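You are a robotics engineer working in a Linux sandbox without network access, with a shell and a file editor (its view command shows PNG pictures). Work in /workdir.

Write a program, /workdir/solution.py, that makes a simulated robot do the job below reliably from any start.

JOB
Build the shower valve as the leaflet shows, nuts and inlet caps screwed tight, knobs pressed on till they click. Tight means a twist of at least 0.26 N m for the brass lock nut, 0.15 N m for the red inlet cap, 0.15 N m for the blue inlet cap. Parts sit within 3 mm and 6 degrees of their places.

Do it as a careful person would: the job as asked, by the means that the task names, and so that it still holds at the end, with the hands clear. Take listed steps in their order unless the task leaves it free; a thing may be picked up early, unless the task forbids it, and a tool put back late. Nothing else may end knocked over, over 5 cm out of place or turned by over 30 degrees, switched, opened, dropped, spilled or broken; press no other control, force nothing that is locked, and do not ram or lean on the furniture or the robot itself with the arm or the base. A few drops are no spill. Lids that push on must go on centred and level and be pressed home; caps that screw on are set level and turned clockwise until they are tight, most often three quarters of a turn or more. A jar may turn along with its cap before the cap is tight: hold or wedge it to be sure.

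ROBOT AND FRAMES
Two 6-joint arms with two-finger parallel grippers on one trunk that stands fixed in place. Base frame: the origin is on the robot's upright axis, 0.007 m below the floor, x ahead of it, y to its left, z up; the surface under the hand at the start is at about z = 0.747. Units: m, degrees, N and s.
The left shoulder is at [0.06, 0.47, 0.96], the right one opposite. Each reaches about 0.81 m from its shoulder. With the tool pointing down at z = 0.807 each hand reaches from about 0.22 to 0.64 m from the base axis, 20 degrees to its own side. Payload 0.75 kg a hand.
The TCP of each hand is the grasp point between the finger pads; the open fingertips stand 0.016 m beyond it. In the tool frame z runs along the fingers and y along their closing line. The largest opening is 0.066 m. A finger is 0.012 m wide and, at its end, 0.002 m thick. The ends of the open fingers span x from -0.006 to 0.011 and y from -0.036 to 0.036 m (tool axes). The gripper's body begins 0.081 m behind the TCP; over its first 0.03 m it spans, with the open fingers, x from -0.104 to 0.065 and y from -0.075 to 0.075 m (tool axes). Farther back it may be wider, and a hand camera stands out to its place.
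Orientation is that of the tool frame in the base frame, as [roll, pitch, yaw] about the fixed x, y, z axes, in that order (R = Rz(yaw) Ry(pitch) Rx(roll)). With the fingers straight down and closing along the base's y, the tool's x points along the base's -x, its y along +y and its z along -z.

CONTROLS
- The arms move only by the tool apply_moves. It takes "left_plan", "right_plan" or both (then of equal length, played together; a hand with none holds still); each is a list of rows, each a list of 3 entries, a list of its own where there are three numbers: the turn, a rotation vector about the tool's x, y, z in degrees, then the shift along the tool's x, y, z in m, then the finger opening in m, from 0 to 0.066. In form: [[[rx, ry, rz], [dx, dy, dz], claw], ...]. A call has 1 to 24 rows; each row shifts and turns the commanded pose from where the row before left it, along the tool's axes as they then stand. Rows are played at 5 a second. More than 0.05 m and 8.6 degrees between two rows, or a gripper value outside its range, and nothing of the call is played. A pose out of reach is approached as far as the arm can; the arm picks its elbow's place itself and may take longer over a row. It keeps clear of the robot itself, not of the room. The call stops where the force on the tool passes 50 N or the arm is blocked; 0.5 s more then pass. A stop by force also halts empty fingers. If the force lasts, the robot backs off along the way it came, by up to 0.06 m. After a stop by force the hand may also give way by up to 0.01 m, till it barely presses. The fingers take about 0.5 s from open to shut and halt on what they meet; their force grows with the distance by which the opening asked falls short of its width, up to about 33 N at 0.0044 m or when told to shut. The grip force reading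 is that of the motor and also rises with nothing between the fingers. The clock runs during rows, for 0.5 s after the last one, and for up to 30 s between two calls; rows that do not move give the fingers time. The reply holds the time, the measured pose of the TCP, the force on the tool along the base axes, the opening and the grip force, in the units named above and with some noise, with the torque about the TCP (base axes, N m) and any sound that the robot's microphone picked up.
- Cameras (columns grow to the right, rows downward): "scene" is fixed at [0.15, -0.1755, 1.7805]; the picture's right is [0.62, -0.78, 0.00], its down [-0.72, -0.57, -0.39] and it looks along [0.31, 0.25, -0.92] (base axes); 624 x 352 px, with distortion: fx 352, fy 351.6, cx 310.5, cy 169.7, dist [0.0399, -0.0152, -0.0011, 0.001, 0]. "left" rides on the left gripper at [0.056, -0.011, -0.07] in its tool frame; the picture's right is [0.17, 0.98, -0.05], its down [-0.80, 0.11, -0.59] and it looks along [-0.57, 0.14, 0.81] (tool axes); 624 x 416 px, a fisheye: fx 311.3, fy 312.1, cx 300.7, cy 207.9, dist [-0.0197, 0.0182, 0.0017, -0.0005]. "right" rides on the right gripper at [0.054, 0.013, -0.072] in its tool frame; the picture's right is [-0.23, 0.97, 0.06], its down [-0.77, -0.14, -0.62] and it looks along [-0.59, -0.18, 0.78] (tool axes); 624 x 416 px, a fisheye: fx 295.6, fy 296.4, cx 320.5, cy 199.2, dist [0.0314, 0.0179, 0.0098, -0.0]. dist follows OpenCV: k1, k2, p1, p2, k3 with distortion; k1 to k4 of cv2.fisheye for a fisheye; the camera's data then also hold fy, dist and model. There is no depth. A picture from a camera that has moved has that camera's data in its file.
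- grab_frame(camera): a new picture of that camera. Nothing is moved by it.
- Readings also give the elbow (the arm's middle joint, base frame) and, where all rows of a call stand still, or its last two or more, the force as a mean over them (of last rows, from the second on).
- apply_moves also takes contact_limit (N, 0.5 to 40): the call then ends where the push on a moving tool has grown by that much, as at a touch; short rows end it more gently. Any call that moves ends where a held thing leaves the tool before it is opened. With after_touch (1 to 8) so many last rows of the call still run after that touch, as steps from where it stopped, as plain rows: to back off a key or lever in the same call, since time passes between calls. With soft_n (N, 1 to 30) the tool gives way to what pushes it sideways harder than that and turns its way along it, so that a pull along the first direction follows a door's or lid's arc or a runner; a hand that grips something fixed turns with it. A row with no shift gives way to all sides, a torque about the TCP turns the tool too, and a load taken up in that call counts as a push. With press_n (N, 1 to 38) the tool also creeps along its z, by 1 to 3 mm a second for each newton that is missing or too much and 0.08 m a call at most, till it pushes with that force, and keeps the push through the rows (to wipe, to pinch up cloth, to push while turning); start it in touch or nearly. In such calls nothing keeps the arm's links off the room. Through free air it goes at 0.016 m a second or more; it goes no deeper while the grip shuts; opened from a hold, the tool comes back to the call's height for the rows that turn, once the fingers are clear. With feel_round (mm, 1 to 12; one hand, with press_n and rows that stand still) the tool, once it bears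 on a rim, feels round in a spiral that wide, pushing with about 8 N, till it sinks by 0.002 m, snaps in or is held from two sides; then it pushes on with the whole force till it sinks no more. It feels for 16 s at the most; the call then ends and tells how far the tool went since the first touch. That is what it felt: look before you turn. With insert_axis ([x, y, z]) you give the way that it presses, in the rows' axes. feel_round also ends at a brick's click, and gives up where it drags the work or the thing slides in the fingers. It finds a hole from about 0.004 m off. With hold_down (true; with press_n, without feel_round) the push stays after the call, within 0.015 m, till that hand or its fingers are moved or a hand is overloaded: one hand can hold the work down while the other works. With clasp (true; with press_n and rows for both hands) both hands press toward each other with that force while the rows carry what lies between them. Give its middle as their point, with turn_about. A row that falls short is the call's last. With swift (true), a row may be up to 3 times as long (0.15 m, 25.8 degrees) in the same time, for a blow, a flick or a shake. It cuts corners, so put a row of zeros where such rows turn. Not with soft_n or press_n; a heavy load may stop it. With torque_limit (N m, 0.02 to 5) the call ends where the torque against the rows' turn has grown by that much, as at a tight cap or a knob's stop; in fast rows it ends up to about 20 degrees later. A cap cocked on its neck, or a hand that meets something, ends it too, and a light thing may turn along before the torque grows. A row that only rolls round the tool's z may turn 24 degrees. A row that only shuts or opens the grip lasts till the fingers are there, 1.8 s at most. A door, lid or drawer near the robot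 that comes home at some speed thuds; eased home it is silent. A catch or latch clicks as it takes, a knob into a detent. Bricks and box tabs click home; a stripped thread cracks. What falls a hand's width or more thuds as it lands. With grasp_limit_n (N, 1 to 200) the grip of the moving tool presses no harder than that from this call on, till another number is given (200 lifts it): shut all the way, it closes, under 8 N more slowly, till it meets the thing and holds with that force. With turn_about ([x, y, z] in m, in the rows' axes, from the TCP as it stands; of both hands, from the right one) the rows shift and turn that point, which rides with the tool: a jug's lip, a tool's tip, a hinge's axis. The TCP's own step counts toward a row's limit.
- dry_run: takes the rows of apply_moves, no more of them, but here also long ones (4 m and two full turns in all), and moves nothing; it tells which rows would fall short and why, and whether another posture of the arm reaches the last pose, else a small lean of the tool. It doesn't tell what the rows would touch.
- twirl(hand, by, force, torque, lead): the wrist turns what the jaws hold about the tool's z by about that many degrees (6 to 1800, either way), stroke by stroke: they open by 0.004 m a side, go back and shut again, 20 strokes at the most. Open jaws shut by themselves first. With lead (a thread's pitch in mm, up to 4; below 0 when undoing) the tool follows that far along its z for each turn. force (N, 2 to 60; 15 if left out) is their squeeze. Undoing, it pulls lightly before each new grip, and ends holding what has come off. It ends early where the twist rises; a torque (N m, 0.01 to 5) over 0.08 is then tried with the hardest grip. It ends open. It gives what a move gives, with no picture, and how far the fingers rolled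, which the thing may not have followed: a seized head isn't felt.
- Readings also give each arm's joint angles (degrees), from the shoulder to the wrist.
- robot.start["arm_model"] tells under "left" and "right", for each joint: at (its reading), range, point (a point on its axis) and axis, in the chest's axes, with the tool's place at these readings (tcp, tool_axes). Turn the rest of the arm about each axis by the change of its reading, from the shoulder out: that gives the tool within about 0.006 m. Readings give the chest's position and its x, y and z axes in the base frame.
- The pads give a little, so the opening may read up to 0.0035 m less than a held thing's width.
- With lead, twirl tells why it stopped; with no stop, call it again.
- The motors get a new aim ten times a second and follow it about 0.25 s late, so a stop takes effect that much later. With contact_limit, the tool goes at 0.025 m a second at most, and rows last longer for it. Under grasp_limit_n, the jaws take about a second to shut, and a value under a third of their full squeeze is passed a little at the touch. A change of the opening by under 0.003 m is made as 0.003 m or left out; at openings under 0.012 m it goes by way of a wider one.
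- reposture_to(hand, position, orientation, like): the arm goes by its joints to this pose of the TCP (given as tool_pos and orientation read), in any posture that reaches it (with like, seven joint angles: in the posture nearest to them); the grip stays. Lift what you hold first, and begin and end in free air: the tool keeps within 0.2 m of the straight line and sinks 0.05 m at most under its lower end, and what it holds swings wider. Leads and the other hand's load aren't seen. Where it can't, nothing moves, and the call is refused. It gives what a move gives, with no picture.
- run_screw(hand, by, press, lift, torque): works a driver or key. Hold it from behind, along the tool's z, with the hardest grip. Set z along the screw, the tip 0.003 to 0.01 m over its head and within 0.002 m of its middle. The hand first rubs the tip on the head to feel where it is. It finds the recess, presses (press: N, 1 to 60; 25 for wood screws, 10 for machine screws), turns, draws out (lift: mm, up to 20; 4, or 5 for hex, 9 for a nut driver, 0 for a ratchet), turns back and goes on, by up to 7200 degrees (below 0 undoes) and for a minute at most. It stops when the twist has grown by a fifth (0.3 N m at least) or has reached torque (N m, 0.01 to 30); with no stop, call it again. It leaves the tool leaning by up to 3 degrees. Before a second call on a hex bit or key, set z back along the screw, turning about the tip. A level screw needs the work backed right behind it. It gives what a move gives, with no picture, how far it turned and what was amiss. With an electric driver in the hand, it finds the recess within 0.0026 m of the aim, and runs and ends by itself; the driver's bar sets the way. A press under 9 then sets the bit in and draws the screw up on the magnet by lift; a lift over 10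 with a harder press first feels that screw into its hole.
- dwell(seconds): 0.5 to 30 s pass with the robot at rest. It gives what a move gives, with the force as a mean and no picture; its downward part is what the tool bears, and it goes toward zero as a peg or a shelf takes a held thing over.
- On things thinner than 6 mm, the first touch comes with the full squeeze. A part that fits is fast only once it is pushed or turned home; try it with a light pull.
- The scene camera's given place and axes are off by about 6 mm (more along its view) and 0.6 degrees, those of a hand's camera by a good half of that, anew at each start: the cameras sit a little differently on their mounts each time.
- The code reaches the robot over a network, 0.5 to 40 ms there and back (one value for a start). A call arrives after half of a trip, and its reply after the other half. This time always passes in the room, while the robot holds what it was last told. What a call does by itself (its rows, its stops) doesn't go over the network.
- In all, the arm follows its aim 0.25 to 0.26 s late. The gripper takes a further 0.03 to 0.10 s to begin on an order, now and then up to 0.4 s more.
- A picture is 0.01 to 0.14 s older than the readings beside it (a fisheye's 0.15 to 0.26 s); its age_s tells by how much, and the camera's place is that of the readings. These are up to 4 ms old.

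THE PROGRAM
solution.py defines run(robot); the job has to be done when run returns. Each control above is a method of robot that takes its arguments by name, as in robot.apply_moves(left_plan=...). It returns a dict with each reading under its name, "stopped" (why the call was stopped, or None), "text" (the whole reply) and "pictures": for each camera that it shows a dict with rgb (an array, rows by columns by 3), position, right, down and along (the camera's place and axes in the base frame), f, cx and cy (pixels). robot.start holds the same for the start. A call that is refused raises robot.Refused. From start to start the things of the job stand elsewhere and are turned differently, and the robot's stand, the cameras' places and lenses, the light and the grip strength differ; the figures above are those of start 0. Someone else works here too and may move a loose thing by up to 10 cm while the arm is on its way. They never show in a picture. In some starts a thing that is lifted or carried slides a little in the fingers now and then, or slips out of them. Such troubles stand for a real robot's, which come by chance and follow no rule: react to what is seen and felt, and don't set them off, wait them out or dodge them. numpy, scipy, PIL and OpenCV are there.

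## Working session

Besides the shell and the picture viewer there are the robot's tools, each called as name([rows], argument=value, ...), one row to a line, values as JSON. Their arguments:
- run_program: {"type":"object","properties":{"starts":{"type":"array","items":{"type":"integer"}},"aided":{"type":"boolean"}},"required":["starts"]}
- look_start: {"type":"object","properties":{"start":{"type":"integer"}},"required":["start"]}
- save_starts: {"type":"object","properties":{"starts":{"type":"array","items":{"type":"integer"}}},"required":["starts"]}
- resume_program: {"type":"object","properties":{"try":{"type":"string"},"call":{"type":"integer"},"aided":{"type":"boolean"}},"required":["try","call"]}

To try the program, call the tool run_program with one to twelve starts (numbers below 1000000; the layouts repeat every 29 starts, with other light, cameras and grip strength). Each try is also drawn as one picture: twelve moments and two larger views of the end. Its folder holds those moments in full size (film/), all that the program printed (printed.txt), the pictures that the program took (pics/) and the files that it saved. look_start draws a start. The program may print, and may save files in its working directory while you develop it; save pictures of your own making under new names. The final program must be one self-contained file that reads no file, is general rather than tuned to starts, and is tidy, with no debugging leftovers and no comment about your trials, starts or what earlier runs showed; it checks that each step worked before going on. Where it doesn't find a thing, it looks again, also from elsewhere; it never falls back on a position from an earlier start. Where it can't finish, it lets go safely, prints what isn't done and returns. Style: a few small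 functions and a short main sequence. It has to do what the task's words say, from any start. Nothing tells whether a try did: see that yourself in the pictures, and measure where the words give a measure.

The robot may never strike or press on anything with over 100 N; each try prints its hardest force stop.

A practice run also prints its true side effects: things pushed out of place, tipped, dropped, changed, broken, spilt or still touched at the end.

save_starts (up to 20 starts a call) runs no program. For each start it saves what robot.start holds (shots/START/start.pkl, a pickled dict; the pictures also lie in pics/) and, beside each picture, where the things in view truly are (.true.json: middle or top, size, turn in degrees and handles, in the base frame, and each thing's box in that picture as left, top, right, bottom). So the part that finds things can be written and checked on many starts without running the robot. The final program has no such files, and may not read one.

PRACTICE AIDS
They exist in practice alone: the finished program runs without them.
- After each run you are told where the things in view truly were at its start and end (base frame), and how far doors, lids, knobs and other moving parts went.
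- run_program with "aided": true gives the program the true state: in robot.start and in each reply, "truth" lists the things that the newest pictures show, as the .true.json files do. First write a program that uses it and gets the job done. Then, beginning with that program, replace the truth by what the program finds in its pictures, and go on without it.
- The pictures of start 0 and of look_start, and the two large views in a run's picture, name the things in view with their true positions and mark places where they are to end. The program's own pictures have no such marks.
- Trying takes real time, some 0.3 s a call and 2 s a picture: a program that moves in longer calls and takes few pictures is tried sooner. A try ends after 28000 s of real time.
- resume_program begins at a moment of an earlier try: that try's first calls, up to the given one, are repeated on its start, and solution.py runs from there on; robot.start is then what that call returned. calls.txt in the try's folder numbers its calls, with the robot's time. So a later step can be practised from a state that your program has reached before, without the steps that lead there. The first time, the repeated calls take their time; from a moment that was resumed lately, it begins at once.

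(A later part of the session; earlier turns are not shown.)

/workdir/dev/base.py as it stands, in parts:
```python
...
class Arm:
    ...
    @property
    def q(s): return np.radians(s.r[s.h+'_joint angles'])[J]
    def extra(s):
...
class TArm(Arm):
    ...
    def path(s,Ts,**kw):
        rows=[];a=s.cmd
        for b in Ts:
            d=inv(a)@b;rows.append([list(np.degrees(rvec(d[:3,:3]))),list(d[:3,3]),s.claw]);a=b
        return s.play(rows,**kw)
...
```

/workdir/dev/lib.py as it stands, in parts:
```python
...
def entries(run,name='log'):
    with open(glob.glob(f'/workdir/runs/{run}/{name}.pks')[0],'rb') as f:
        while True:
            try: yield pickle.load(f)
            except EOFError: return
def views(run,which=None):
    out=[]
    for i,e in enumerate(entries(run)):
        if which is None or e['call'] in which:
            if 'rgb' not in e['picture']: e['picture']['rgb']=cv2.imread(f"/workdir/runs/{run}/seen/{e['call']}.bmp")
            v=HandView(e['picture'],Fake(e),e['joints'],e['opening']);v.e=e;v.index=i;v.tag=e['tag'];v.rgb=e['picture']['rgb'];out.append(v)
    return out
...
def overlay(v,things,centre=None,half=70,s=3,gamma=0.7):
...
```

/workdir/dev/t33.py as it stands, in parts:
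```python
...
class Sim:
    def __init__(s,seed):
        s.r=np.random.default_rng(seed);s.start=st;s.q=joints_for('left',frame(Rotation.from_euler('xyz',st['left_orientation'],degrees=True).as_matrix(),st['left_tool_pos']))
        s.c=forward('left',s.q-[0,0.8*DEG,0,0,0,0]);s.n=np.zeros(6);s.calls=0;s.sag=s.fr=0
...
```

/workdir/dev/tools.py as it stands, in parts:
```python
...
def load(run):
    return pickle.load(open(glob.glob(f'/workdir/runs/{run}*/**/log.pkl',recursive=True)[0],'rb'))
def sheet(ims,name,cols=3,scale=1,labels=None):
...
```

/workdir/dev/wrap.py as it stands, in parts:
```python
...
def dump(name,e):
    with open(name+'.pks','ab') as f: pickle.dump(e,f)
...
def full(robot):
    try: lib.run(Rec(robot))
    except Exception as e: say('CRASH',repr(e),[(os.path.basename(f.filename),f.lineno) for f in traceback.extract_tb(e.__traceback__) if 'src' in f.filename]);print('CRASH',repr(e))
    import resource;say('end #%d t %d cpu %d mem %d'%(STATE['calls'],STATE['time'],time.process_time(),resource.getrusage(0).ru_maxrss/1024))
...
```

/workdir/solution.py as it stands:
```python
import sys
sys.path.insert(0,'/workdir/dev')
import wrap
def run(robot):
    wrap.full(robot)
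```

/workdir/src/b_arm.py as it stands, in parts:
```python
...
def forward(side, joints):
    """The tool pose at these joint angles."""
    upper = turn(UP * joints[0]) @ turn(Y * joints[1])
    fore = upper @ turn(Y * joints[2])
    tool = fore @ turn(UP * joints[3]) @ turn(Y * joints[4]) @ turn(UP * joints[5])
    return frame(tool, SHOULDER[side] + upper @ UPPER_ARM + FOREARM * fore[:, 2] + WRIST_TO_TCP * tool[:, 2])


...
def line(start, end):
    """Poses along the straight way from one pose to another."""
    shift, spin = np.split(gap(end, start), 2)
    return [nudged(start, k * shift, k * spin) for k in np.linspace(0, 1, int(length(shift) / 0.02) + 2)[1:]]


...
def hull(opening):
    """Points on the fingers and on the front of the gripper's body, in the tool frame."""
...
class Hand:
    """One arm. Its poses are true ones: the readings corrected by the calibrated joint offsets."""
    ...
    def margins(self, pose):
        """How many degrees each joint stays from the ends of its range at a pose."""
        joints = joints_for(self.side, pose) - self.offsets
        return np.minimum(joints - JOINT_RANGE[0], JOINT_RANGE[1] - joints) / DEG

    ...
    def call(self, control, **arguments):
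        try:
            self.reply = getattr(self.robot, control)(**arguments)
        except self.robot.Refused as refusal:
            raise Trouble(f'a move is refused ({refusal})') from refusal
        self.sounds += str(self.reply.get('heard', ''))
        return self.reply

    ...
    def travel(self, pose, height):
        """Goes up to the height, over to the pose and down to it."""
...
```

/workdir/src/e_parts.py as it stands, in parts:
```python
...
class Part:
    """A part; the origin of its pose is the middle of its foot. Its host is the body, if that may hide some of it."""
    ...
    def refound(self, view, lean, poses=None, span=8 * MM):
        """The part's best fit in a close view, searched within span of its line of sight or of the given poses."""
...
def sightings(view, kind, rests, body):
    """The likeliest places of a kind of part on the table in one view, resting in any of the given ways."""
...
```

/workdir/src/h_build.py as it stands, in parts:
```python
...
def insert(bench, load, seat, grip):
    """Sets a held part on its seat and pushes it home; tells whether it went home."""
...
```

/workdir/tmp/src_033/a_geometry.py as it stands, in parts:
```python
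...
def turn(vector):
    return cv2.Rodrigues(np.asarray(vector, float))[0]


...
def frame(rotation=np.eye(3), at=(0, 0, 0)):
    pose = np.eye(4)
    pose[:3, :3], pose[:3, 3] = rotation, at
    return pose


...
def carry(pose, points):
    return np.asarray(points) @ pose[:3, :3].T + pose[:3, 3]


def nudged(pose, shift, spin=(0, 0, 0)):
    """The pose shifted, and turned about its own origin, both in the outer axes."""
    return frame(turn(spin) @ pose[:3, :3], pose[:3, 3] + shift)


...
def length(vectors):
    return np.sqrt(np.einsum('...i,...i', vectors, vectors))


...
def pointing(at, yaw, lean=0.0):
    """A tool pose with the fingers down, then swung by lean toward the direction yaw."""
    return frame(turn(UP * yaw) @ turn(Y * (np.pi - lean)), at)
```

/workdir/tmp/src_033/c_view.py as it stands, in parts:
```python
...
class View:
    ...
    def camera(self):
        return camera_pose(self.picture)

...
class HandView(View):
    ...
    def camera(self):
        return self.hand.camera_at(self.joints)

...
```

```bash
cd /workdir/dev; grep -n "spot" ../runs/034_start44/dev.txt | head -2 | cut -c1-400; awk '/^14 trim/{f=1} f' ../runs/034_start44/dev.txt | grep -v "body\|seek" | cut -c1-200 | head -120
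```

```text
1:  spot #102 1 [('sleeve', 0.8), ('sleeve', 0.79), ('sleeve', 0.68), ('trim r', 0.79), ('trim r', 0.76), ('trim r', 0.72), ('flow k', 0.76), ('flow k', 0.76), ('temper', 0.75)]
2:  spot #124 1 [('strain', 0.8), ('strain', 0.72), ('red ca', 0.77), ('blue c', 0.83), ('flow c', 0.75), ('flow c', 0.74), ('thermo', 0.73), ('lock n', 0.84), ('lock n', 0.84), ('lock n', 0.81), ('stop r', 0.77)]
14 trim ring #1562 t 2323 cpu 109
  exam #1565 -0.7,-0.8,-1.6 t 3.0 s 0.87 at 225.0,-50.4 low 7.7
  leg left cost 0.5 lean 4 yaws -40 0 dist 0.55 0.52  cpu 1.1
  appr #1569 -2.9,1.4,2.4 t 0.9 s 0.85 w 66.0
      unsettled #1575 7.0,-5.0,38.1 Fz 0.1
!! Trying again: the fingers have missed the trim ring.
  exam #1586 -2.9,0.7,0.6 t 2.4 s 0.85 at 222.1,-49.7 low 8.3
  leg left cost 0.2 lean 0 yaws 0 0 dist 0.54 0.52  cpu 0.3
  appr #1589 -0.1,0.8,1.4 t 1.1 s 0.86 w 66.0
      unsettled #1595 1.5,-11.5,51.7 Fz 1.2
!! Trying again: the fingers have missed the trim ring.
  exam #1606 -0.0,0.5,1.1 t 1.1 s 0.87 at 222.1,-49.2 low 9.9
  leg left cost 0.1 lean 0 yaws 40 0 dist 0.54 0.52  cpu 0.3
  appr #1609 -0.1,0.1,0.6 t 0.6 s 0.70 w 65.8
      unsettled #1615 0.1,0.9,14.1 Fz 1.6
!! Trying again: the fingers have missed the trim ring.
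  exam #1626 -0.1,-0.1,0.2 t 1.3 s 0.87 at 222.0,-49.3 low 10.1
  leg left cost 0.2 lean 0 yaws 80 0 dist 0.54 0.52  cpu 0.3
  appr #1629 0.2,0.2,0.6 t 0.5 s 0.89 w 65.8
  insp #1638 -0.4,0.1,1.0 t 0.7 s 0.85 w 57.4
  insp #1641 0.1,-0.0,-0.2 t 0.7 s 0.85 w 57.4
  insp #1645 -0.0,-0.0,0.0 t 0.3 s 0.85 w 57.4
  lower #1646 0:-0.4,0.4,24.4/1 0:-0.2,0.2,19.1/1 0:0.7,-0.2,15.6/0 0:-0.1,-0.0,12.7/1 0:-0.8,1.1,8.0/0 0:-0.5,0.5,4.2/0 0:-0.4,0.1,0.1/1 0:-0.0,-0.5,0.0/4 5:0.7,-1.5,-0.3/11 10:0.8,-1.6,-0.4/15 15:0.
  show #1664 0.5,-1.3,-1.2 t 1.7 s 0.87 w 66.0
15 trim ring #1664 t 2481 cpu 121
  exam #1668 -0.6,0.1,-1.2 t 0.8 s 0.87 at 262.1,-144.2 low 9.3
  leg left cost 2.0 lean -28 yaws -150 0 dist 0.65 0.45  cpu 3.6
  appr #1673 -3.9,0.7,2.1 t 0.3 s 0.81 w 66.0
      unsettled #1679 1.3,-1.5,35.3 Fz 6.8
!! Trying again: the fingers have missed the trim ring.
  exam #1692 0.2,-0.3,-0.2 t 1.6 s 0.85 at 262.2,-144.5 low 8.5
  leg left cost 2.1 lean 20 yaws -10 0 dist 0.65 0.45  cpu 3.3
  appr #1697 -4.1,1.1,2.9 t 0.5 s 0.77 w 66.0
  insp #1704 0.3,-0.9,0.6 t 0.4 s 0.74 w 57.4
  insp #1707 -0.1,0.0,0.1 t 0.3 s 0.79 w 57.4
  insp #1711 -0.1,0.1,0.1 t 0.4 s 0.73 w 57.4
      unsettled #1715 -1.8,0.9,-1.9 Fz -2.1
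  lower #1715 0:-0.5,-0.3,21.3/1 0:1.0,-0.2,16.6/0 0:0.8,0.2,12.3/1 0:0.4,0.2,8.7/1 0:0.5,0.1,5.6/1 0:0.5,-0.3,1.4/2 0:0.7,-1.2,0.6/7 5:1.3,-1.8,0.6/15 10:1.4,-1.9,0.6/22 15:1.4,-1.7,0.5/20 20:1.4,-1.
  show #1732 1.2,-1.2,-2.3 t 1.0 s 0.74 w 66.0
16 trim ring #1732 t 2608 cpu 133
  exam #1736 -2.4,0.8,8.2 t 0.4 s 0.84 at 229.9,-227.5 low 9.5
  leg right cost 2.9 lean -40 yaws 30 140 dist 0.30 0.67  cpu 2.0
  appr #1739 -0.2,-0.2,0.4 t 0.4 s 0.79 w 66.0
      unsettled #1745 6.6,15.0,43.7 Fz 0.9
!! Trying again: the fingers have missed the trim ring.
  exam #1756 -0.1,-0.2,0.4 t 0.7 s 0.83 at 229.7,-227.7 low 9.8
  leg right cost 2.9 lean -40 yaws 70 140 dist 0.30 0.67  cpu 2.1
  appr #1759 0.1,0.4,0.2 t 0.5 s 0.83 w 66.0
      unsettled #1765 -28.2,-3.4,87.0 Fz 1.7
!! Trying again: the fingers have missed the trim ring.
  exam #1784 0.8,0.7,3.1 t 1.6 s 0.81 at 230.6,-227.0 low 12.4
  leg right cost 3.0 lean -40 yaws 110 140 dist 0.30 0.67  cpu 2.4
  appr #1787 0.3,0.9,0.0 t 1.6 s 0.81 w 66.0
      unsettled #1795 -9.5,6.1,73.3 Fz 0.8
!! Trying again: the fingers have missed the trim ring.
  exam #1806 -0.8,-0.9,-3.3 t 0.5 s 0.83 at 229.8,-227.9 low 9.6
  leg right cost 3.1 lean -40 yaws -140 140 dist 0.30 0.67  cpu 2.4
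  appr #1810 -0.1,0.7,0.2 t 0.6 s 0.82 w 65.8
      unsettled #1816 7.3,-20.8,31.4 Fz 2.4
!! Trying again: the fingers have missed the trim ring.
  exam #1828 0.0,0.1,-0.1 t 0.8 s 0.84 at 229.8,-227.8 low 9.4
  leg right cost 3.2 lean 28 yaws -110 30 dist 0.30 0.67  cpu 2.3
  appr #1832 0.4,0.7,0.2 t 0.2 s 0.77 w 65.8
      unsettled #1838 5.8,18.9,59.7 Fz 0.8
!! Trying again: the fingers have missed the trim ring.
  exam #1849 -0.1,0.4,-0.1 t 0.2 s 0.82 at 229.7,-227.4 low 9.5
  leg right cost 3.2 lean -40 yaws 150 140 dist 0.30 0.67  cpu 2.3
  appr #1853 0.2,0.4,0.3 t 0.8 s 0.85 w 65.8
      unsettled #1860 -35.9,13.0,97.4 Fz 0.8
!! Trying again: the fingers have missed the trim ring.
  exam #1871 0.2,-0.3,0.3 t 0.7 s 0.82 at 229.9,-227.7 low 9.3
  leg right cost 3.1 lean -36 yaws -90 150 dist 0.30 0.67  cpu 2.6
  appr #1874 -0.1,0.2,0.0 t 0.7 s 0.84 w 65.8
      unsettled #1880 -2.2,-0.9,-0.2 Fz -1.4
!! Trying again: the fingers have missed the trim ring.
  exam #1900 -18.4,-8.5,15.5 t 80.4 s 0.21 at 211.5,-236.3 low 0.4
  spot #1909 1 []
  spot #1909 31 [('trim r', 0.58), ('trim r', 0.5)]
  exam #1919 17.2,-6.7,2.7 t 80.5 s 0.30 at 193.0,-431.7 low 7.7
  spot #1943 1 [('trim r', 0.53)]
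  exam #1952 8.8,-12.1,23.0 t 87.0 s 0.35 at 348.0,49.2 low 4.6
  spot #1952 31 [('trim r', 0.72), ('trim r', 0.69)]
  exam #1962 -7.2,22.8,-7.9 t 75.5 s 0.28 at 161.9,-184.1 low -24.2
  spot #1984 1 []
  exam #1995 -9.8,20.2,-4.4 t 66.3 s 0.34 at 159.3,-132.1 low -18.5
  spot #1995 31 [('trim r', 0.71), ('trim r', 0.68)]
  exam #2006 -18.5,-16.9,-16.2 t 4.8 s 0.26 at 166.7,287.1 low 1.2
  spot #2029 1 []
  exam #2040 13.0,16.1,-26.7 t 100.7 s 0.26 at 196.3,369.3 low 3.5
  spot #2040 31 [('trim r', 0.64), ('trim r', 0.56)]
  exam #2053 22.3,20.0,7.9 t 82.4 s 0.44 at 113.8,-583.1 low 7.2
  spot #2075 1 []
  exam #2085 -19.8,14.5,-3.4 t 87.2 s 0.23 at 169.8,187.9 low -0.5
  spot #2085 31 [('trim r', 0.76), ('trim r', 0.65)]
  exam #2095 4.4,13.5,-17.2 t 16.2 s 0.27 at 176.3,357.5 low 3.2
!! Trying again: no trim ring is found.
  exam #2118 7.0,2.7,8.7 t 88.9 s 0.27 at 96.9,379.5 low 6.4
  spot #2128 1 [('trim r', 0.54)]
  exam #2138 3.9,-0.6,0.9 t 12.5 s 0.52 at 486.2,280.6 low -0.2
  spot #2138 31 [('trim r', 0.63), ('trim r', 0.61)]
  exam #2152 20.0,20.0,-24.1 t 0.0 s 0.00 at 132.5,688.9 low 5.0
  spot #2162 1 []
  exam #2175 11.4,-15.5,-5.7 t 85.9 s 0.30 at 134.1,558.8 low -3.5
  spot #2175 31 [('trim r', 0.74), ('trim r', 0.6)]
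  exam #2192 -6.3,21.9,14.0 t 92.8 s 0.35 at 2.5,545.9 low 20.5
  spot #2203 1 []
  exam #2217 -20.0,-20.0,-8.0 t 0.0 s 0.19 at -187.2,424.9 low 5.0
  spot #2217 31 [('trim r', 0.63), ('trim r', 0.61)]
  exam #2228 4.0,15.4,4.3 t 89.7 s 0.31 at 178.9,146.8 low 26.7
  spot #2239 1 []
  exam #2250 6.6,19.4,9.3 t 95.9 s 0.26 at 188.9,253.8 low -0.0
  spot #2250 31 [('trim r', 0.66), ('trim r', 0.61)]
  exam #2263 -5.0,-16.4,-13.0 t 90.7 s 0.49 at 57.7,-452.2 low -4.3
  spot #2273 1 []
  exam #2284 -14.2,-1.5,-1.4 t 94.6 s 0.28 at 61.8,-490.0 low -7.4
  spot #2284 31 [('trim r', 0.72), ('trim r', 0.69)]
  exam #2296 11.3,-19.7,6.0 t 89.0 s 0.48 at 130.3,484.9 low -14.4
  spot #2305 1 []
  exam #2315 8.5,8.4,26.3 t 96.2 s 0.33 at 37.9,387.7 low 4.6
  spot #2315 31 [('trim r', 0.57), ('trim r', 0.55)]
```

```bash
cd /workdir/dev; ls ../runs/034_start44 | head -30 | tr '\n' ' '; grep -E "^ *(157[0-5]|174[0-5])\b" ../runs/034_start44/calls.txt | cut -c1-400; cat lib.py; grep CRASH ../runs/034_start44/dev.txt; grep -n "stopped" ../runs/034_start44/dev.txt | cut -c1-200
```

```text
bodies.pks calls.txt dev.txt film film.png fits.pks log.pks moves.pks pics printed.txt seen solution.py state0.pks state1.pks state10.pks state11.pks state12.pks state13.pks state14.pks state15.pks state16.pks state2.pks state2t.pks state3.pks state3t.pks state4.pks state5.pks state6.pks state7.pks state7t.pks 1570 2342.3 s apply_moves
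1571 2343.2 s apply_moves
1572 2344.2 s apply_moves
1573 2346.1 s apply_moves
1574 2347.8 s apply_moves
1575 2349.7 s apply_moves
1740 2625.3 s apply_moves
1741 2626.0 s apply_moves
1742 2626.9 s apply_moves
1743 2629.2 s apply_moves
1744 2631.9 s apply_moves
1745 2634.3 s apply_moves
"""development only: loads the source pieces and records what a try sees"""
import glob,pickle,time,os,sys
os.environ.setdefault('OPENBLAS_NUM_THREADS','1')
for _f in sorted(glob.glob('/workdir/src/[a-y]_*.py')): exec(compile(open(_f).read(),_f,'exec'))
cv2.setNumThreads(1)
np.set_printoptions(precision=2,suppress=True,linewidth=200)
LOG=[];STATE={'tag':'','calls':0}
def extra(r):
    return [l for l in r['text'].split('\n') if not l.startswith(('left_','right_','chest','time','left joints allow','right joints allow','stops so far'))]
class Rec:
    def __init__(s,robot): s.r=robot;s.start=robot.start;s.Refused=robot.Refused
    def __getattr__(s,n):
        def f(**k):
            r=getattr(s.r,n)(**k);STATE['calls']+=1
            if n!='grab_frame':
                with open('moves.pks','ab') as f: pickle.dump((STATE['calls'],n,k,{a:b for a,b in r.items() if a not in ('pictures','text','truth')}),f)
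            if 'truth' in r: STATE['truth']=r['truth']
            if 'time' in r: STATE['time']=r['time']
            if n!='grab_frame' and extra(r): print('   #',STATE['calls'],' | '.join(extra(r)).replace('; the commanded pose is now the measured one','*'))
            return r
        return f
_look=Hand.look
def look(self,tag=None):
    v=_look(self);v.index=len(LOG)
    e=dict(picture=v.picture,side=self.side,joints=v.joints,opening=v.opening,offsets=self.offsets,mount=self.mount,given_mount=self.given_mount,tag=tag or STATE['tag'],truth=STATE.get('truth'),call=STATE['calls'],force=self.reading('wrist_force'))
    with open('log.pks','ab') as f: pickle.dump(e,f)
    LOG.append(None)
    return v
Hand.look=look
def show(h,tag=''):
    t=h.pose
    print(tag,'#%d'%STATE['calls'],np.round(t[:3,3]*1000,1),'z',np.round(t[:2,2]/DEG,1),'yaw',round(np.arctan2(-t[1,0],-t[0,0])/DEG,1),'F',h.reading('wrist_force'),'M',h.reading('moment'),'w',h.reading('width'),h.reading('grip_force'))
class Fake:
    camera_at=Hand.camera_at
    def __init__(s,e): s.side,s.offsets,s.mount,s.given_mount=e['side'],e['offsets'],e['mount'],e['given_mount']
def entries(run,name='log'):
    with open(glob.glob(f'/workdir/runs/{run}/{name}.pks')[0],'rb') as f:
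        while True:
            try: yield pickle.load(f)
            except EOFError: return
def views(run,which=None):
    out=[]
    for i,e in enumerate(entries(run)):
        if which is None or e['call'] in which:
            if 'rgb' not in e['picture']: e['picture']['rgb']=cv2.imread(f"/workdir/runs/{run}/seen/{e['call']}.bmp")
            v=HandView(e['picture'],Fake(e),e['joints'],e['opening']);v.e=e;v.index=i;v.tag=e['tag'];v.rgb=e['picture']['rgb'];out.append(v)
    return out
def start_number(): return int(os.getcwd().split('start')[-1].split('_')[0])
from tools import sheet,plot
def setup(robot):
    c=pickle.load(open(f'/workdir/tmp/cal{start_number()}.pkl','rb'));robot=Rec(robot);hands=[]
    for side,(o,m,g) in zip(('left','right'),c['hands']):
        h=Hand.__new__(Hand);h.robot,h.side,h.reply=robot,side,robot.start
        h.offsets,h.mount,h.given_mount=o,m,g;h.senses=np.zeros(6);h.aim=aim_for(side,h.joints,h.senses,0);h.claw=OPEN;h.sounds='';hands.append(h)
    return robot,Body(*c['body']),*hands
def crop(v,p,half=60):
    u=v.pixels(carry(inverse(v.camera),p)).round().astype(int)
    return cv2.getRectSubPix(np.ascontiguousarray(v.picture['rgb']),(2*half+1,2*half+1),(float(u[0]),float(u[1])))
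def overlay(v,things,centre=None,half=70,s=3,gamma=0.7):
    c=inverse(v.camera)
    if centre is None: centre=things[0].at(things[0].kind.height/2)
    u=v.pixels(carry(c,centre)).round()
    im=cv2.resize(crop(v,centre,half),None,fx=s,fy=s,interpolation=cv2.INTER_CUBIC);im=(255*(im/255)**gamma).astype(np.uint8)
    for t,col in zip(things,[(0,255,0),(0,255,255),(255,0,255)]*20):
        rel=c@t.pose;p,_=t.edges(inverse(rel)[:3,3])
        for q in (v.pixels(carry(rel,p))-u+half+0.5)*s-0.5:
            x,y=np.round(q).astype(int)
            if 0<=x<im.shape[1] and 0<=y<im.shape[0]: im[y,x]=col;im[y,x-1]=col
    return im
def triangulate(obs,x0):
    r=least_squares(lambda x:np.concatenate([v.pixels(carry(inverse(v.camera),x))-u for v,u in obs]),x0);return r.x,abs(r.fun).max()
def surveyviews(s,run='014'):
    c=pickle.load(open(f'/workdir/tmp/cal{s}.pkl','rb'));V=[v for v in views(f'{run}_start{s}') if v.tag=='survey']
    for v in V: v.hand.offsets,v.hand.mount,_=c['hands'][v.hand.side=='right']
    return Body(*c['body']),V
Body.fittings={}
CRASH IndexError('index -1 is out of bounds for axis 0 with size 0') [('h_build.py', 235), ('f_bench.py', 106), ('d_body.py', 124), ('d_body.py', 107)]
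392:   !#2850 stopped in row 6 (right hand): the force on the tool passed its limit at 72 N (the readings are from after the stop); the commanded pose is now the measured one 
```

View /workdir/runs/034_start44/film.png

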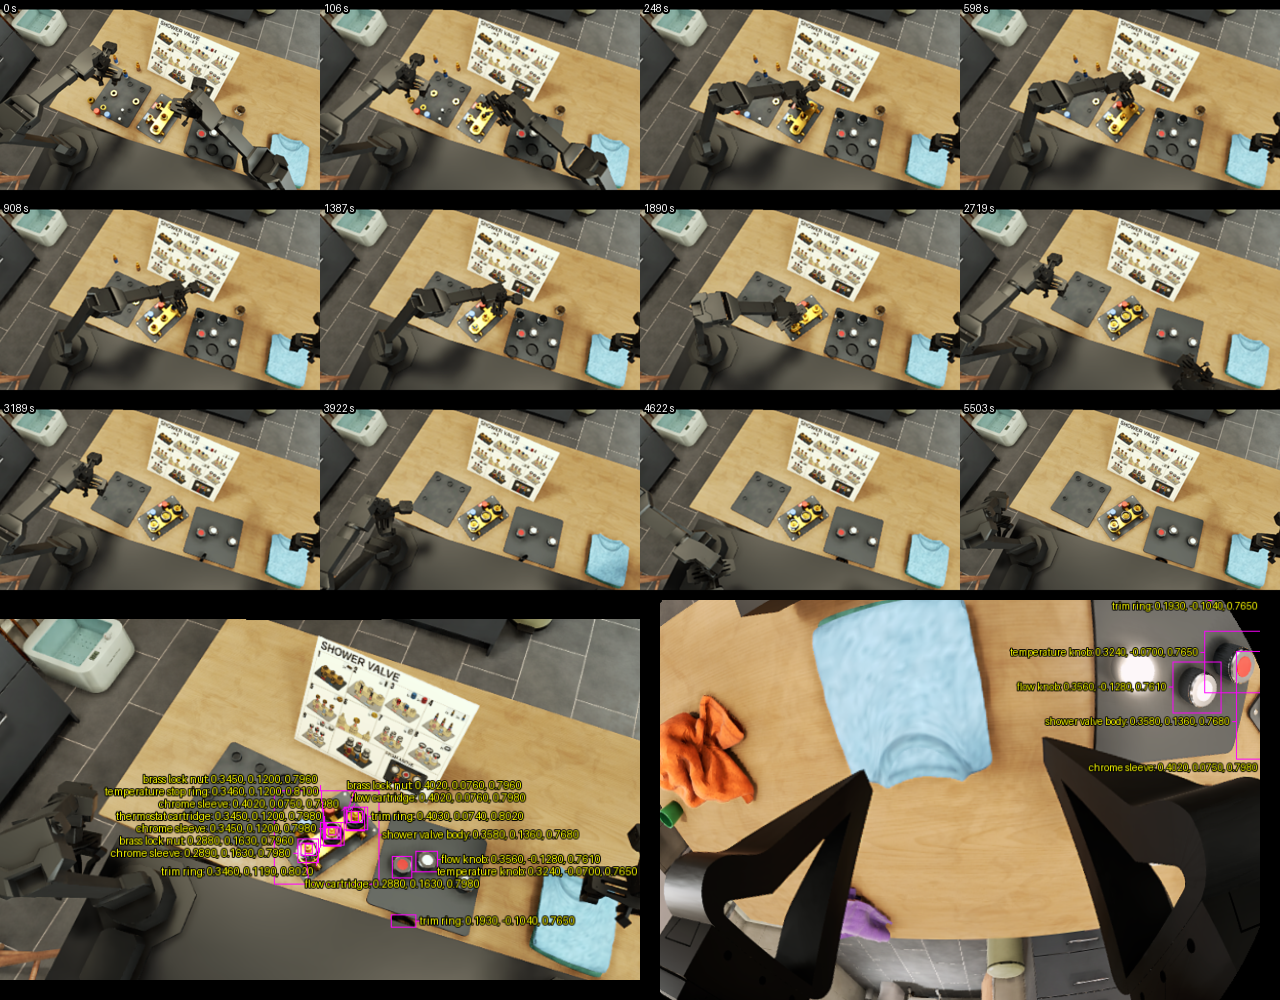

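```bash
cd /workdir/dev; cat > probe.py <<'EOF'
import sys
sys.path.insert(0,'/workdir/dev')
from lib import *
def run(robot):
    h=Hand(robot,'right')
    def dry(poses):
        poses=[h.read_pose]+poses;rows=[]
        for a,b in zip(poses,poses[1:]):
            s,w=np.split(gap(b,a),2);rows.append([list(w@a[:3,:3]/DEG),list(s@a[:3,:3]),0.066])
        t=time.time();r=robot.dry_run(right_plan=rows);return r,time.time()-t
    for x,yaw in ((0.35,0),(0.23,0),(0.23,60),(0.23,150)):
        p=pointing([x,-0.23,0.765],yaw*DEG)
        r,t=dry([nudged(p,UP*0.15),p]);print(x,yaw,round(t,2),[k for k in r if not k.startswith(('left','right'))],r['text'][:700],r['stopped'])
EOF
cp probe.py ../solution.py
cat > v53.py <<'EOF'
from lib import *
run='034_start53';_,B=pickle.load(open(f'/workdir/runs/{run}/state0.pks','rb'))
V=views(run,range(100,122));ims=[];lab=[]
p=Part(STOP_RING,frame(at=[0.417,0.267,B.table+0.008]),B.body.size)
for v in V:
    v.hand.offsets,v.hand.mount=B.hands[0].offsets,B.hands[0].mount
    S=sightings(v,STOP_RING,STANDING,B.body);near=[s for s in S if length(s.middle-p.middle)<0.02]
    q=p.refound(v,1*DEG)
    print(v.e['call'],round(length(p.middle-v.camera[:3,3]),2),[round(s.score,2) for s in S],[round(s.score,2) for s in near],q.score,q.middle/MM)
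    ims.append(overlay(v,[],p.middle,half=40,s=3))
sheet(ims,'a',cols=4)
EOF
python v53.py
```

```text
103 0.26 [np.float64(0.58), np.float64(0.55), np.float64(0.58), np.float64(0.58), np.float64(0.46), np.float64(0.47), np.float64(0.55), np.float64(0.54)] [] 0.0 [417.  267.  752.4]
106 0.25 [np.float64(0.62), np.float64(0.6), np.float64(0.61), np.float64(0.44), np.float64(0.53), np.float64(0.5), np.float64(0.5), np.float64(0.43)] [] 0.0 [417.  267.  752.4]
109 0.32 [np.float64(0.73), np.float64(0.46), np.float64(0.39), np.float64(0.48), np.float64(0.37), np.float64(0.46), np.float64(0.32), np.float64(0.43)] [] 0.0 [417.  267.  752.4]
112 0.28 [np.float64(0.64), np.float64(0.56), np.float64(0.49), np.float64(0.55), np.float64(0.51), np.float64(0.35), np.float64(0.39), np.float64(0.42)] [] 0.0 [417.  267.  752.4]
115 0.25 [np.float64(0.71), np.float64(0.69), np.float64(0.56), np.float64(0.61), np.float64(0.5), np.float64(0.45), np.float64(0.57), np.float64(0.45)] [] 0.0 [417.  267.  752.4]
118 0.29 [np.float64(0.76), np.float64(0.74), np.float64(0.6), np.float64(0.73), np.float64(0.56), np.float64(0.69), np.float64(0.61), np.float64(0.64)] [] 0.6839939579753279 [418.98 267.17 753.36]
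121 0.3 [np.float64(0.59), np.float64(0.58), np.float64(0.59), np.float64(0.59), np.float64(0.49), np.float64(0.49), np.float64(0.45), np.float64(0.31)] [] 0.803889799192085 [419.43 267.67 755.09]
```

run_program(starts=[44], aided=true)

```text
start 44: the program ran to its end; ended at 0 s after 4 calls; force stops 0; side effects: none; picture: runs/035_start44/film.png
truly, at the start (base frame, m): shower valve body middle [0.353, 0.149, 0.768], turned 163.0 degrees; flow cartridge middle [0.528, 0.406, 0.786], turned -24.0 degrees; chrome sleeve middle [0.408, -0.044, 0.77], turned -137.0 degrees; trim ring middle [0.227, -0.05, 0.751], turned 65.0 degrees; thermostat cartridge middle [0.597, 0.358, 0.777], turned -150.0 degrees; chrome sleeve middle [0.422, -0.16, 0.77], turned -108.0 degrees; trim ring middle [0.264, -0.144, 0.751], turned -3.0 degrees; flow cartridge middle [0.605, 0.497, 0.777], turned 103.0 degrees; chrome sleeve middle [0.501, -0.24, 0.761], turned 3.0 degrees; trim ring middle [0.231, -0.228, 0.751], turned -163.0 degrees; temperature stop ring middle [0.315, 0.456, 0.752], turned 40.0 degrees; inlet strainer middle [0.272, 0.341, 0.768], turned -52.0 degrees; inlet strainer middle [0.321, 0.344, 0.768], turned 144.0 degrees; brass lock nut middle [0.406, 0.431, 0.754], turned -71.0 degrees; flow knob middle [0.344, -0.132, 0.761], turned 128.0 degrees; brass lock nut middle [0.335, 0.535, 0.75], turned -116.0 degrees
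truly, at the end (base frame, m): shower valve body middle [0.353, 0.149, 0.768], turned 163.0 degrees; flow cartridge middle [0.528, 0.406, 0.786], turned -24.0 degrees; chrome sleeve middle [0.408, -0.044, 0.77], turned -137.0 degrees; trim ring middle [0.227, -0.05, 0.751], turned 65.0 degrees; thermostat cartridge middle [0.597, 0.358, 0.777], turned -150.0 degrees; chrome sleeve middle [0.422, -0.16, 0.77], turned -108.0 degrees; trim ring middle [0.264, -0.144, 0.751], turned -3.0 degrees; flow cartridge middle [0.605, 0.497, 0.777], turned 103.0 degrees; chrome sleeve middle [0.501, -0.24, 0.761], turned 3.0 degrees; trim ring middle [0.231, -0.228, 0.751], turned -163.0 degrees; temperature stop ring middle [0.315, 0.456, 0.752], turned 40.0 degrees; inlet strainer middle [0.272, 0.341, 0.768], turned -52.0 degrees; inlet strainer middle [0.321, 0.344, 0.768], turned 144.0 degrees; brass lock nut middle [0.406, 0.431, 0.754], turned -71.0 degrees; flow knob middle [0.344, -0.132, 0.761], turned 128.0 degrees; brass lock nut middle [0.335, 0.535, 0.75], turned -116.0 degrees
0.35 0 0.13 ['stopped', 'text', 'every row is in reach', 'truth', 'pictures'] every row is in reach None
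0.23 0 0.07 ['stopped', 'text', 'every row is in reach', 'truth', 'pictures'] every row is in reach None
0.23 60 0.1 ['stopped', 'text', 'truth', 'pictures'] right hand would fall short: row 2 (row 2: the arm would meet the robot's body; short by 0.041 m and 0.0 degrees; no clear posture reaches the last pose from here; it does with the tool turned by [-4.0, 14.0, 0.0] degrees about the base axes) None
0.23 150 0.12 ['stopped', 'text', 'truth', 'pictures'] right hand would fall short: row 2 (row 2: the arm would meet the robot's body; short by 0.012 m and 0.0 degrees; another posture of the arm reaches the last pose) None
```

```bash
cd /workdir/dev; cat > probe.py <<'EOF'
import sys,re
sys.path.insert(0,'/workdir/dev')
from lib import *
def run(robot):
    H=[Hand(robot,s) for s in SHOULDER];rng=np.random.default_rng(0);out=[]
    for h in H: h.travel(pointing([0.3,0.9*SHOULDER[h.side][1],1.0],0),0.95)
    for h in H:
        h.call('dwell',seconds=0.5)
        def dry(poses,claw):
            poses=[forward(h.side,h.aim)]+poses;rows=[]
            for a,b in zip(poses,poses[1:]):
                s,w=np.split(gap(b,a),2);rows.append([list(w@a[:3,:3]/DEG),list(s@a[:3,:3]),claw])
            return robot.dry_run(**{h.side+'_plan':rows})['text']
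        n=0
        while n<1500:
            at=np.array([rng.uniform(0.17,0.34),np.sign(SHOULDER[h.side][1])*rng.uniform(-0.2,0.6),rng.uniform(0.75,0.79)])
            p=pointing(at,rng.uniform(-180,180)*DEG,rng.uniform(-45,45)*DEG)
            if h.margins(p).min()<3 or h.margins(nudged(p,UP*0.14)).min()<3: continue
            claw=float(rng.choice([0.03,0.066]));n+=1
            out.append((h.side,p,claw,dry([nudged(p,UP*0.14),p],claw)))
    pickle.dump(out,open('/workdir/tmp/probe.pkl','wb'))
EOF
cp probe.py ../solution.py
```

```text
(no output)
```

run_program(starts=[44], aided=true)

```text
start 44: the program ran to its end; ended at 29 s after 3004 calls; force stops 0; side effects: none; picture: runs/036_start44/film.png
truly, at the start (base frame, m): shower valve body middle [0.353, 0.149, 0.768], turned 163.0 degrees; flow cartridge middle [0.528, 0.406, 0.786], turned -24.0 degrees; chrome sleeve middle [0.408, -0.044, 0.77], turned -137.0 degrees; trim ring middle [0.227, -0.05, 0.751], turned 65.0 degrees; thermostat cartridge middle [0.597, 0.358, 0.777], turned -150.0 degrees; chrome sleeve middle [0.422, -0.16, 0.77], turned -108.0 degrees; trim ring middle [0.264, -0.144, 0.751], turned -3.0 degrees; flow cartridge middle [0.605, 0.497, 0.777], turned 103.0 degrees; chrome sleeve middle [0.501, -0.24, 0.761], turned 3.0 degrees; trim ring middle [0.231, -0.228, 0.751], turned -163.0 degrees; temperature stop ring middle [0.315, 0.456, 0.752], turned 40.0 degrees; inlet strainer middle [0.272, 0.341, 0.768], turned -52.0 degrees; inlet strainer middle [0.321, 0.344, 0.768], turned 144.0 degrees; brass lock nut middle [0.406, 0.431, 0.754], turned -71.0 degrees; flow knob middle [0.344, -0.132, 0.761], turned 128.0 degrees; brass lock nut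 middle [0.335, 0.535, 0.75], turned -116.0 degrees
truly, at the end (base frame, m): shower valve body middle [0.353, 0.149, 0.768], turned 163.0 degrees; flow cartridge middle [0.528, 0.406, 0.786], turned -24.0 degrees; chrome sleeve middle [0.408, -0.044, 0.77], turned -137.0 degrees; trim ring middle [0.227, -0.05, 0.751], turned 65.0 degrees; thermostat cartridge middle [0.597, 0.358, 0.777], turned -150.0 degrees; chrome sleeve middle [0.422, -0.16, 0.77], turned -108.0 degrees; trim ring middle [0.264, -0.144, 0.751], turned -3.0 degrees; flow cartridge middle [0.605, 0.497, 0.777], turned 103.0 degrees; chrome sleeve middle [0.501, -0.24, 0.761], turned 3.0 degrees; trim ring middle [0.231, -0.228, 0.751], turned -163.0 degrees; temperature stop ring middle [0.315, 0.456, 0.752], turned 40.0 degrees; inlet strainer middle [0.272, 0.341, 0.768], turned -52.0 degrees; inlet strainer middle [0.321, 0.344, 0.768], turned 144.0 degrees; brass lock nut middle [0.406, 0.431, 0.754], turned -71.0 degrees; flow knob middle [0.344, -0.132, 0.761], turned 128.0 degrees; brass lock nut middle [0.335, 0.535, 0.75], turned -116.0 degrees
```

View /workdir/tmp/a.png

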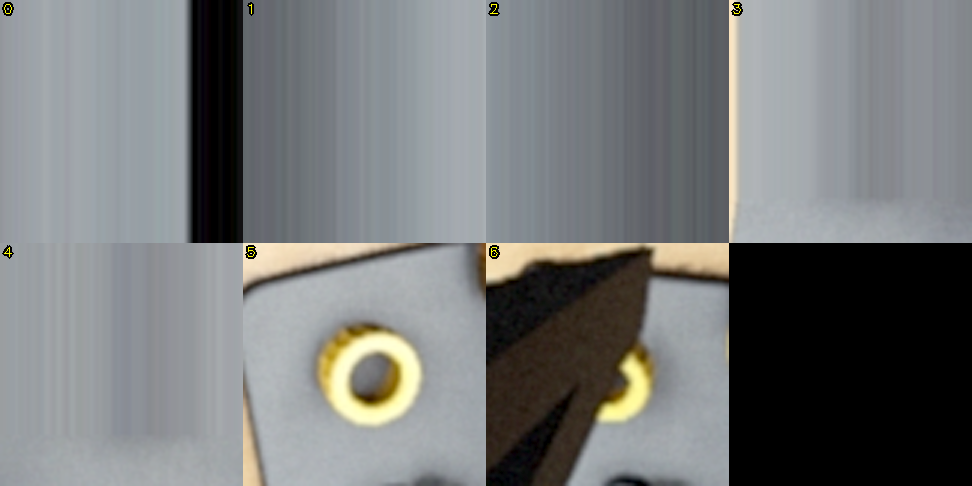

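```bash
cd /workdir/dev; cat > pr.py <<'EOF'
from lib import *
import re,collections
D=pickle.load(open('/workdir/tmp/probe.pkl','rb'))
print(collections.Counter(re.sub(r';.*','',t) for *_,t in D).most_common(8))
D=[(s,p,c,"robot's body" in t,t) for s,p,c,t in D if "robot's body" in t or 'every' in t]
from tools import plot
im=np.full((900,1300,3),255,np.uint8)
for s,p,c,bad,t in D:
    for k,(pt) in enumerate([carry(p,hull(c)),carry(p,[[0,0,-0.06]])]):
        low=pt[pt[:,2]<0.85] if k==0 else pt
        q=low[low[:,0].argmin()]
        cv2.circle(im,(int(650-q[1]*900),int(440+450*k-(q[0]-0.08)*1700)),2,(255,0,0) if bad else (0,150,0),-1)
for k in (0,1):
    for x in (0.1,0.15,0.2,0.25,0.3): y=int(440+450*k-(x-0.08)*1700);cv2.line(im,(0,y),(1300,y),(200,200,200));cv2.putText(im,str(x),(0,y),0,0.4,(0,0,0))
cv2.imwrite('/workdir/tmp/a.png',cv2.resize(im[...,::-1],None,fx=0.75,fy=0.75,interpolation=cv2.INTER_AREA))
for run,cs in (('034_start53',(2209,2210,2211,2556,2557)),('034_start44',(2849,2850))):
  for c,n,k,r in entries(run,'moves'):
    if c in cs: print(c,n,r['right_tool_pos'],r['right_orientation'],r['right_wrist_force'],r['right_elbow'],r['left_tool_pos'])
EOF
python pr.py; grep -n "stopped" ../runs/034_start53/dev.txt | cut -c1-100;  grep -B4 -A2 "stopped" ../runs/034_start44/dev.txt | cut -c1-120
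```

```text
[('every row is in reach', 1629), ("right hand would fall short: row 2 (row 2: the arm would meet the robot's body", 561), ("left hand would fall short: row 2 (row 2: the arm would meet the robot's body", 524), ('left hand would fall short: row 1, 2 (row 1: joint 6 at its end (1 is at the shoulder)', 134), ('right hand would fall short: row 1, 2 (row 1: joint 6 at its end (1 is at the shoulder)', 129), ("right hand would fall short: row 1, 2 (row 1: the arm would meet the robot's body", 13), ("left hand would fall short: row 1, 2 (row 1: the arm would meet the robot's body", 10)]
2209 apply_moves [0.3367, -0.2309, 0.7554] [173.7, -13.3, -145.7] [3.9, 2.7, -2.1] [0.232, -0.3401, 1.177] [0.3991, 0.32, 1.0263]
2210 apply_moves [0.3367, -0.2309, 0.7554] [173.7, -13.3, -145.7] [2.7, 2.7, -1.8] [0.232, -0.3401, 1.177] [0.2973, 0.4214, 0.9981]
2211 apply_moves [0.3303, -0.1693, 0.7558] [172.6, -6.3, -136.8] [-0.2, 2.4, 1.7] [0.217, -0.3161, 1.1719] [0.2973, 0.4216, 0.9982]
2556 apply_moves [0.4366, 0.0178, 0.8809] [-175.7, 18.2, -142.5] [-1.2, -0.8, 0.5] [0.2099, -0.252, 1.114] [0.2968, 0.4217, 0.9994]
2557 apply_moves [0.4428, 0.0399, 0.853] [-178.1, 25.0, -143.2] [-2.4, -2.6, 3.5] [0.209, -0.247, 1.107] [0.2968, 0.4218, 0.9994]
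2849 apply_moves [0.3605, -0.6684, 0.816] [-157.1, -12.5, 110.8] [-4.0, 2.2, 0.9] [0.243, -0.5681, 1.1849] [0.3006, 0.4072, 1.0043]
2850 apply_moves [0.3137, -0.7309, 0.7695] [-143.5, -14.6, 88.4] [1.0, -0.5, 7.1] [0.2591, -0.6329, 1.1251] [0.3005, 0.4074, 1.0044]
214:   !#2211 stopped in row 4 (right hand): the force on the tool passed its limit at 50 N (the rea
265:   !#2557 stopped in row 19 (right hand): the force on the tool passed its limit at 51 N (the re
272:   !#2583 stopped in row 15 (right hand): the force on the tool passed its limit at 50 N (the re
274:   !#2587 stopped in row 1 (right hand): the force on the tool passed its limit at 66 N (the rea
364:   !#3188 stopped in row 13 (left hand): the force on the tool passed its limit at 51 N (the rea
367:   !#3196 stopped in row 5 (left hand): the arm was blocked; the commanded pose is now the measu
369:   !#3200 stopped in row 7 (left hand): the held thing left the tool; the commanded pose is now 
  spot #2828 31 [('trim r', 0.51)]
  exam #2838 13.0,11.2,-4.5 t 93.0 s 0.27 at 291.0,114.6 low 2.8
  spot #2847 1 []
  spot #2847 31 [('trim r', 0.63), ('trim r', 0.54)]
   !#2850 stopped in row 6 (right hand): the force on the tool passed its limit at 72 N (the readings are from after the
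  exam #2861 -10.8,19.0,-2.3 t 2.9 s 0.23 at 177.3,-97.8 low 8.0
  spot #2871 1 []
```

```bash
cd /workdir/dev; cat > cm.py <<'EOF'
"""cm.py run side first last: integrated command against the reading"""
from lib import *
run,side,a,b=sys.argv[1],sys.argv[2],int(sys.argv[3]),int(sys.argv[4]);cmd=None
for c,n,k,r in entries(run,'moves'):
    m=frame(Rotation.from_euler('xyz',r[side+'_orientation'],degrees=True).as_matrix(),r[side+'_tool_pos'])
    if c<a: cmd=m;continue
    if c>b: break
    if side+'_plan' not in k: continue
    for w,d,cl in k[side+'_plan']: cmd=cmd@frame(turn(np.array(w)*DEG),d)
    print(c,len(k[side+'_plan']),np.round(m[:3,3]*1000),np.round(gap(cmd,m)/np.repeat([MM,DEG],3)),np.round(r[side+'_joint angles']),[(x,r[x]) for x in r if not x.startswith(('left_','right_','chest','time','stops','left joints','right joints')) and r[x]])
EOF
python cm.py 034_start44 right 1742 1752 | cut -c1-330; python cm.py 034_start53 right 2098 2143 | cut -c1-300
```

```text
1742 6 [ 226. -222.  805.] [  1.   2. -32.   1.  -1.   0.] [ 64.  34.   0. 103. -11.  83. -14.] [('right hand out of reach, approached as far as the arm can', "row 2 (row 2: the arm would meet the robot's body; short by 0.007 m and 0.0 degrees)")]
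1743 9 [ 231. -213.  811.] [ -1.  -2. -42.  -1.  -0.   0.] [ 64.  32.   0. 103. -11.  82. -14.] []
1744 11 [ 233. -209.  806.] [ -0.  -1. -41.  -1.  -1.   0.] [ 64.  32.   0. 103. -11.  80. -13.] []
1745 9 [ 235. -206.  805.] [ -1.  -1. -41.  -1.  -0.   0.] [ 64.  32.   0. 103. -11.  78. -13.] []
1746 2 [ 234. -206.  804.] [ -0.  -1. -41.  -1.  -0.   0.] [ 64.  33.   0. 103. -12.  78. -13.] []
1747 10 [ 238. -197.  841.] [  2.   5. -31.   1.  -1.   0.] [ 64.  27.   0. 103. -11.  80. -13.] []
1748 2 [ 237. -197.  841.] [  2.   5. -31.   1.  -1.   0.] [ 64.  27.   0. 103. -11.  80. -13.] []
1749 12 [ 240. -193.  935.] [ -1.   3. -29.   1.  -1.  -0.] [ 64.  15.   0.  99. -11.  91. -16.] []
1750 13 [288.  72. 973.] [ -1.   4. -39.   0.  -1.   0.] [67. 46.  0. 35.  1. 89.  4.] []
1751 2 [289.  74. 972.] [ -1.   2. -39.   0.  -1.   0.] [67. 46.  0. 36.  1. 88.  4.] []
2100 7 [ 232. -506.  940.] [-0. -1. -2. -0. -0.  0.] [-12. -30.   0. 141.   0.  70.   9.] []
2103 7 [ 345. -469.  939.] [ 3.  2. -4. -0.  1.  1.] [  0.  -8.   0. 123.   0.  66.   6.] []
2106 9 [ 310. -608.  939.] [ 1. -3. -3. -0.  1. -0.] [-29.  -8.   0. 123.   0.  66.   6.] []
2109 11 [ 180. -460.  888.] [-10.   3.  -7.  -0.   1.   2.] [  4. -38.   0. 157.   0.  62.   7.] [('right hand out of reach, approached as far as the arm can', "row 9 (row 9: the arm would meet the robot's body; short by 0.009 m and 2.0 degrees)")]
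2112 24 [ 181. -464.  889.] [ -61.   -9.   -1.   19.    2. -142.] [  1. -38.   0. 157.   1.  62.   9.] [('right hand out of reach, approached as far as the arm can', "row 3 (row 3: the arm would meet the robot's body; short by 0.006 m and 7.0 degrees)")]
2113 7 [ 181. -465.  889.] [ -55.   -7.   -6.   27.    2. -171.] [  1. -38.   0. 157.   1.  62.   9.] [('right hand out of reach, approached as far as the arm can', "row 1 (row 1: the arm would meet the robot's body; short by 0.001 m and 6.0 degrees)")]
2116 24 [ 181. -461.  891.] [-36.  25.  -5.  13.  -6. -63.] [ 10. -38.   0. 156.  -4.  63.  -1.] [('right hand out of reach, approached as far as the arm can', "row 4 (row 4: the arm would meet the robot's body; short by 0.002 m and 7.0 degrees)")]
2117 8 [ 181. -461.  891.] [-34.  14. -18.  15. -21. -65.] [ 10. -38.   0. 156.  -4.  63.  -1.] [('right hand out of reach, approached as far as the arm can', "row 1 (row 1: the arm would meet the robot's body; short by 0.003 m and 2.0 degrees)")]
2120 23 [312. -84. 836.] [ 221. -328.  158.   16.  -22.  -65.] [53. 42.  0. 70.  8. 86. -9.] []
2123 12 [291.  28. 819.] [ 333. -375.  202.   16.  -21.  -65.] [ 62.  70.   0.  20.   9. 106.  -3.] []
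2126 13 [282.  34. 833.] [ 299. -556.  273.   17.  -32.  -89.] [ 62.  70.   0.  16.  13. 108.  -6.] [('right hand out of reach, approached as far as the arm can', 'row 2 (row 2: joint 2 at its end (1 is at the shoulder); short by 0.006 m and 2.0 degrees)')]
2129 20 [217.  34. 786.] [ 221. -528.  171.    9.  -38. -105.] [ 66.  70.   0.  29.  17. 103. -11.] [('right hand out of reach, approached as far as the arm can', "row 2 (row 2: the arm would meet the robot's body; short by 0.006 m and 1.0 degrees)")]
2132 24 [217.  34. 787.] [ 205. -552.  264.   40.  -49.  -58.] [ 66.  70.   0.  29.  17. 104. -11.] [('right hand out of reach, approached as far as the arm can', "row 1 (row 1: the arm would meet the robot's body; short by 0.03 m and 4.0 degrees)")]
2133 9 [216.  -3. 808.] [  79. -535.  117.   34.  -63.  -52.] [ 66.  51.   0.  60.  14.  87. -19.] [('right hand out of reach, approached as far as the arm can', "row 3 (row 3: the arm would meet the robot's body; short by 0.024 m and 3.0 degrees)")]
2136 24 [218.  10. 821.] [  68. -476.  150.   15.  -72. -161.] [ 66.  52.   0.  56.  15.  89. -18.] [('right hand out of reach, approached as far as the arm can', "row 1 (row 1: the arm would meet the robot's body; short by 0.018 m and 2.0 degrees)")]
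2137 6 [238. -12. 768.] [  32. -472.  165.   13.  -75. -160.] [62. 51.  0. 68. 18. 75. -7.] []
2140 24 [219.   2. 795.] [-133. -455.  233.   33.  -72. -128.] [ 64.  53.   0.  61.  19.  84. -15.] [('right hand out of reach, approached as far as the arm can', "row 3 (row 3: the arm would meet the robot's body; short by 0.011 m and 6.0 degrees)")]
2141 11 [ 337. -231.  755.] [-382. -212.   39.   32.  -73. -129.] [ 37.  34.   0. 106.   9.  54.  -2.] []
```

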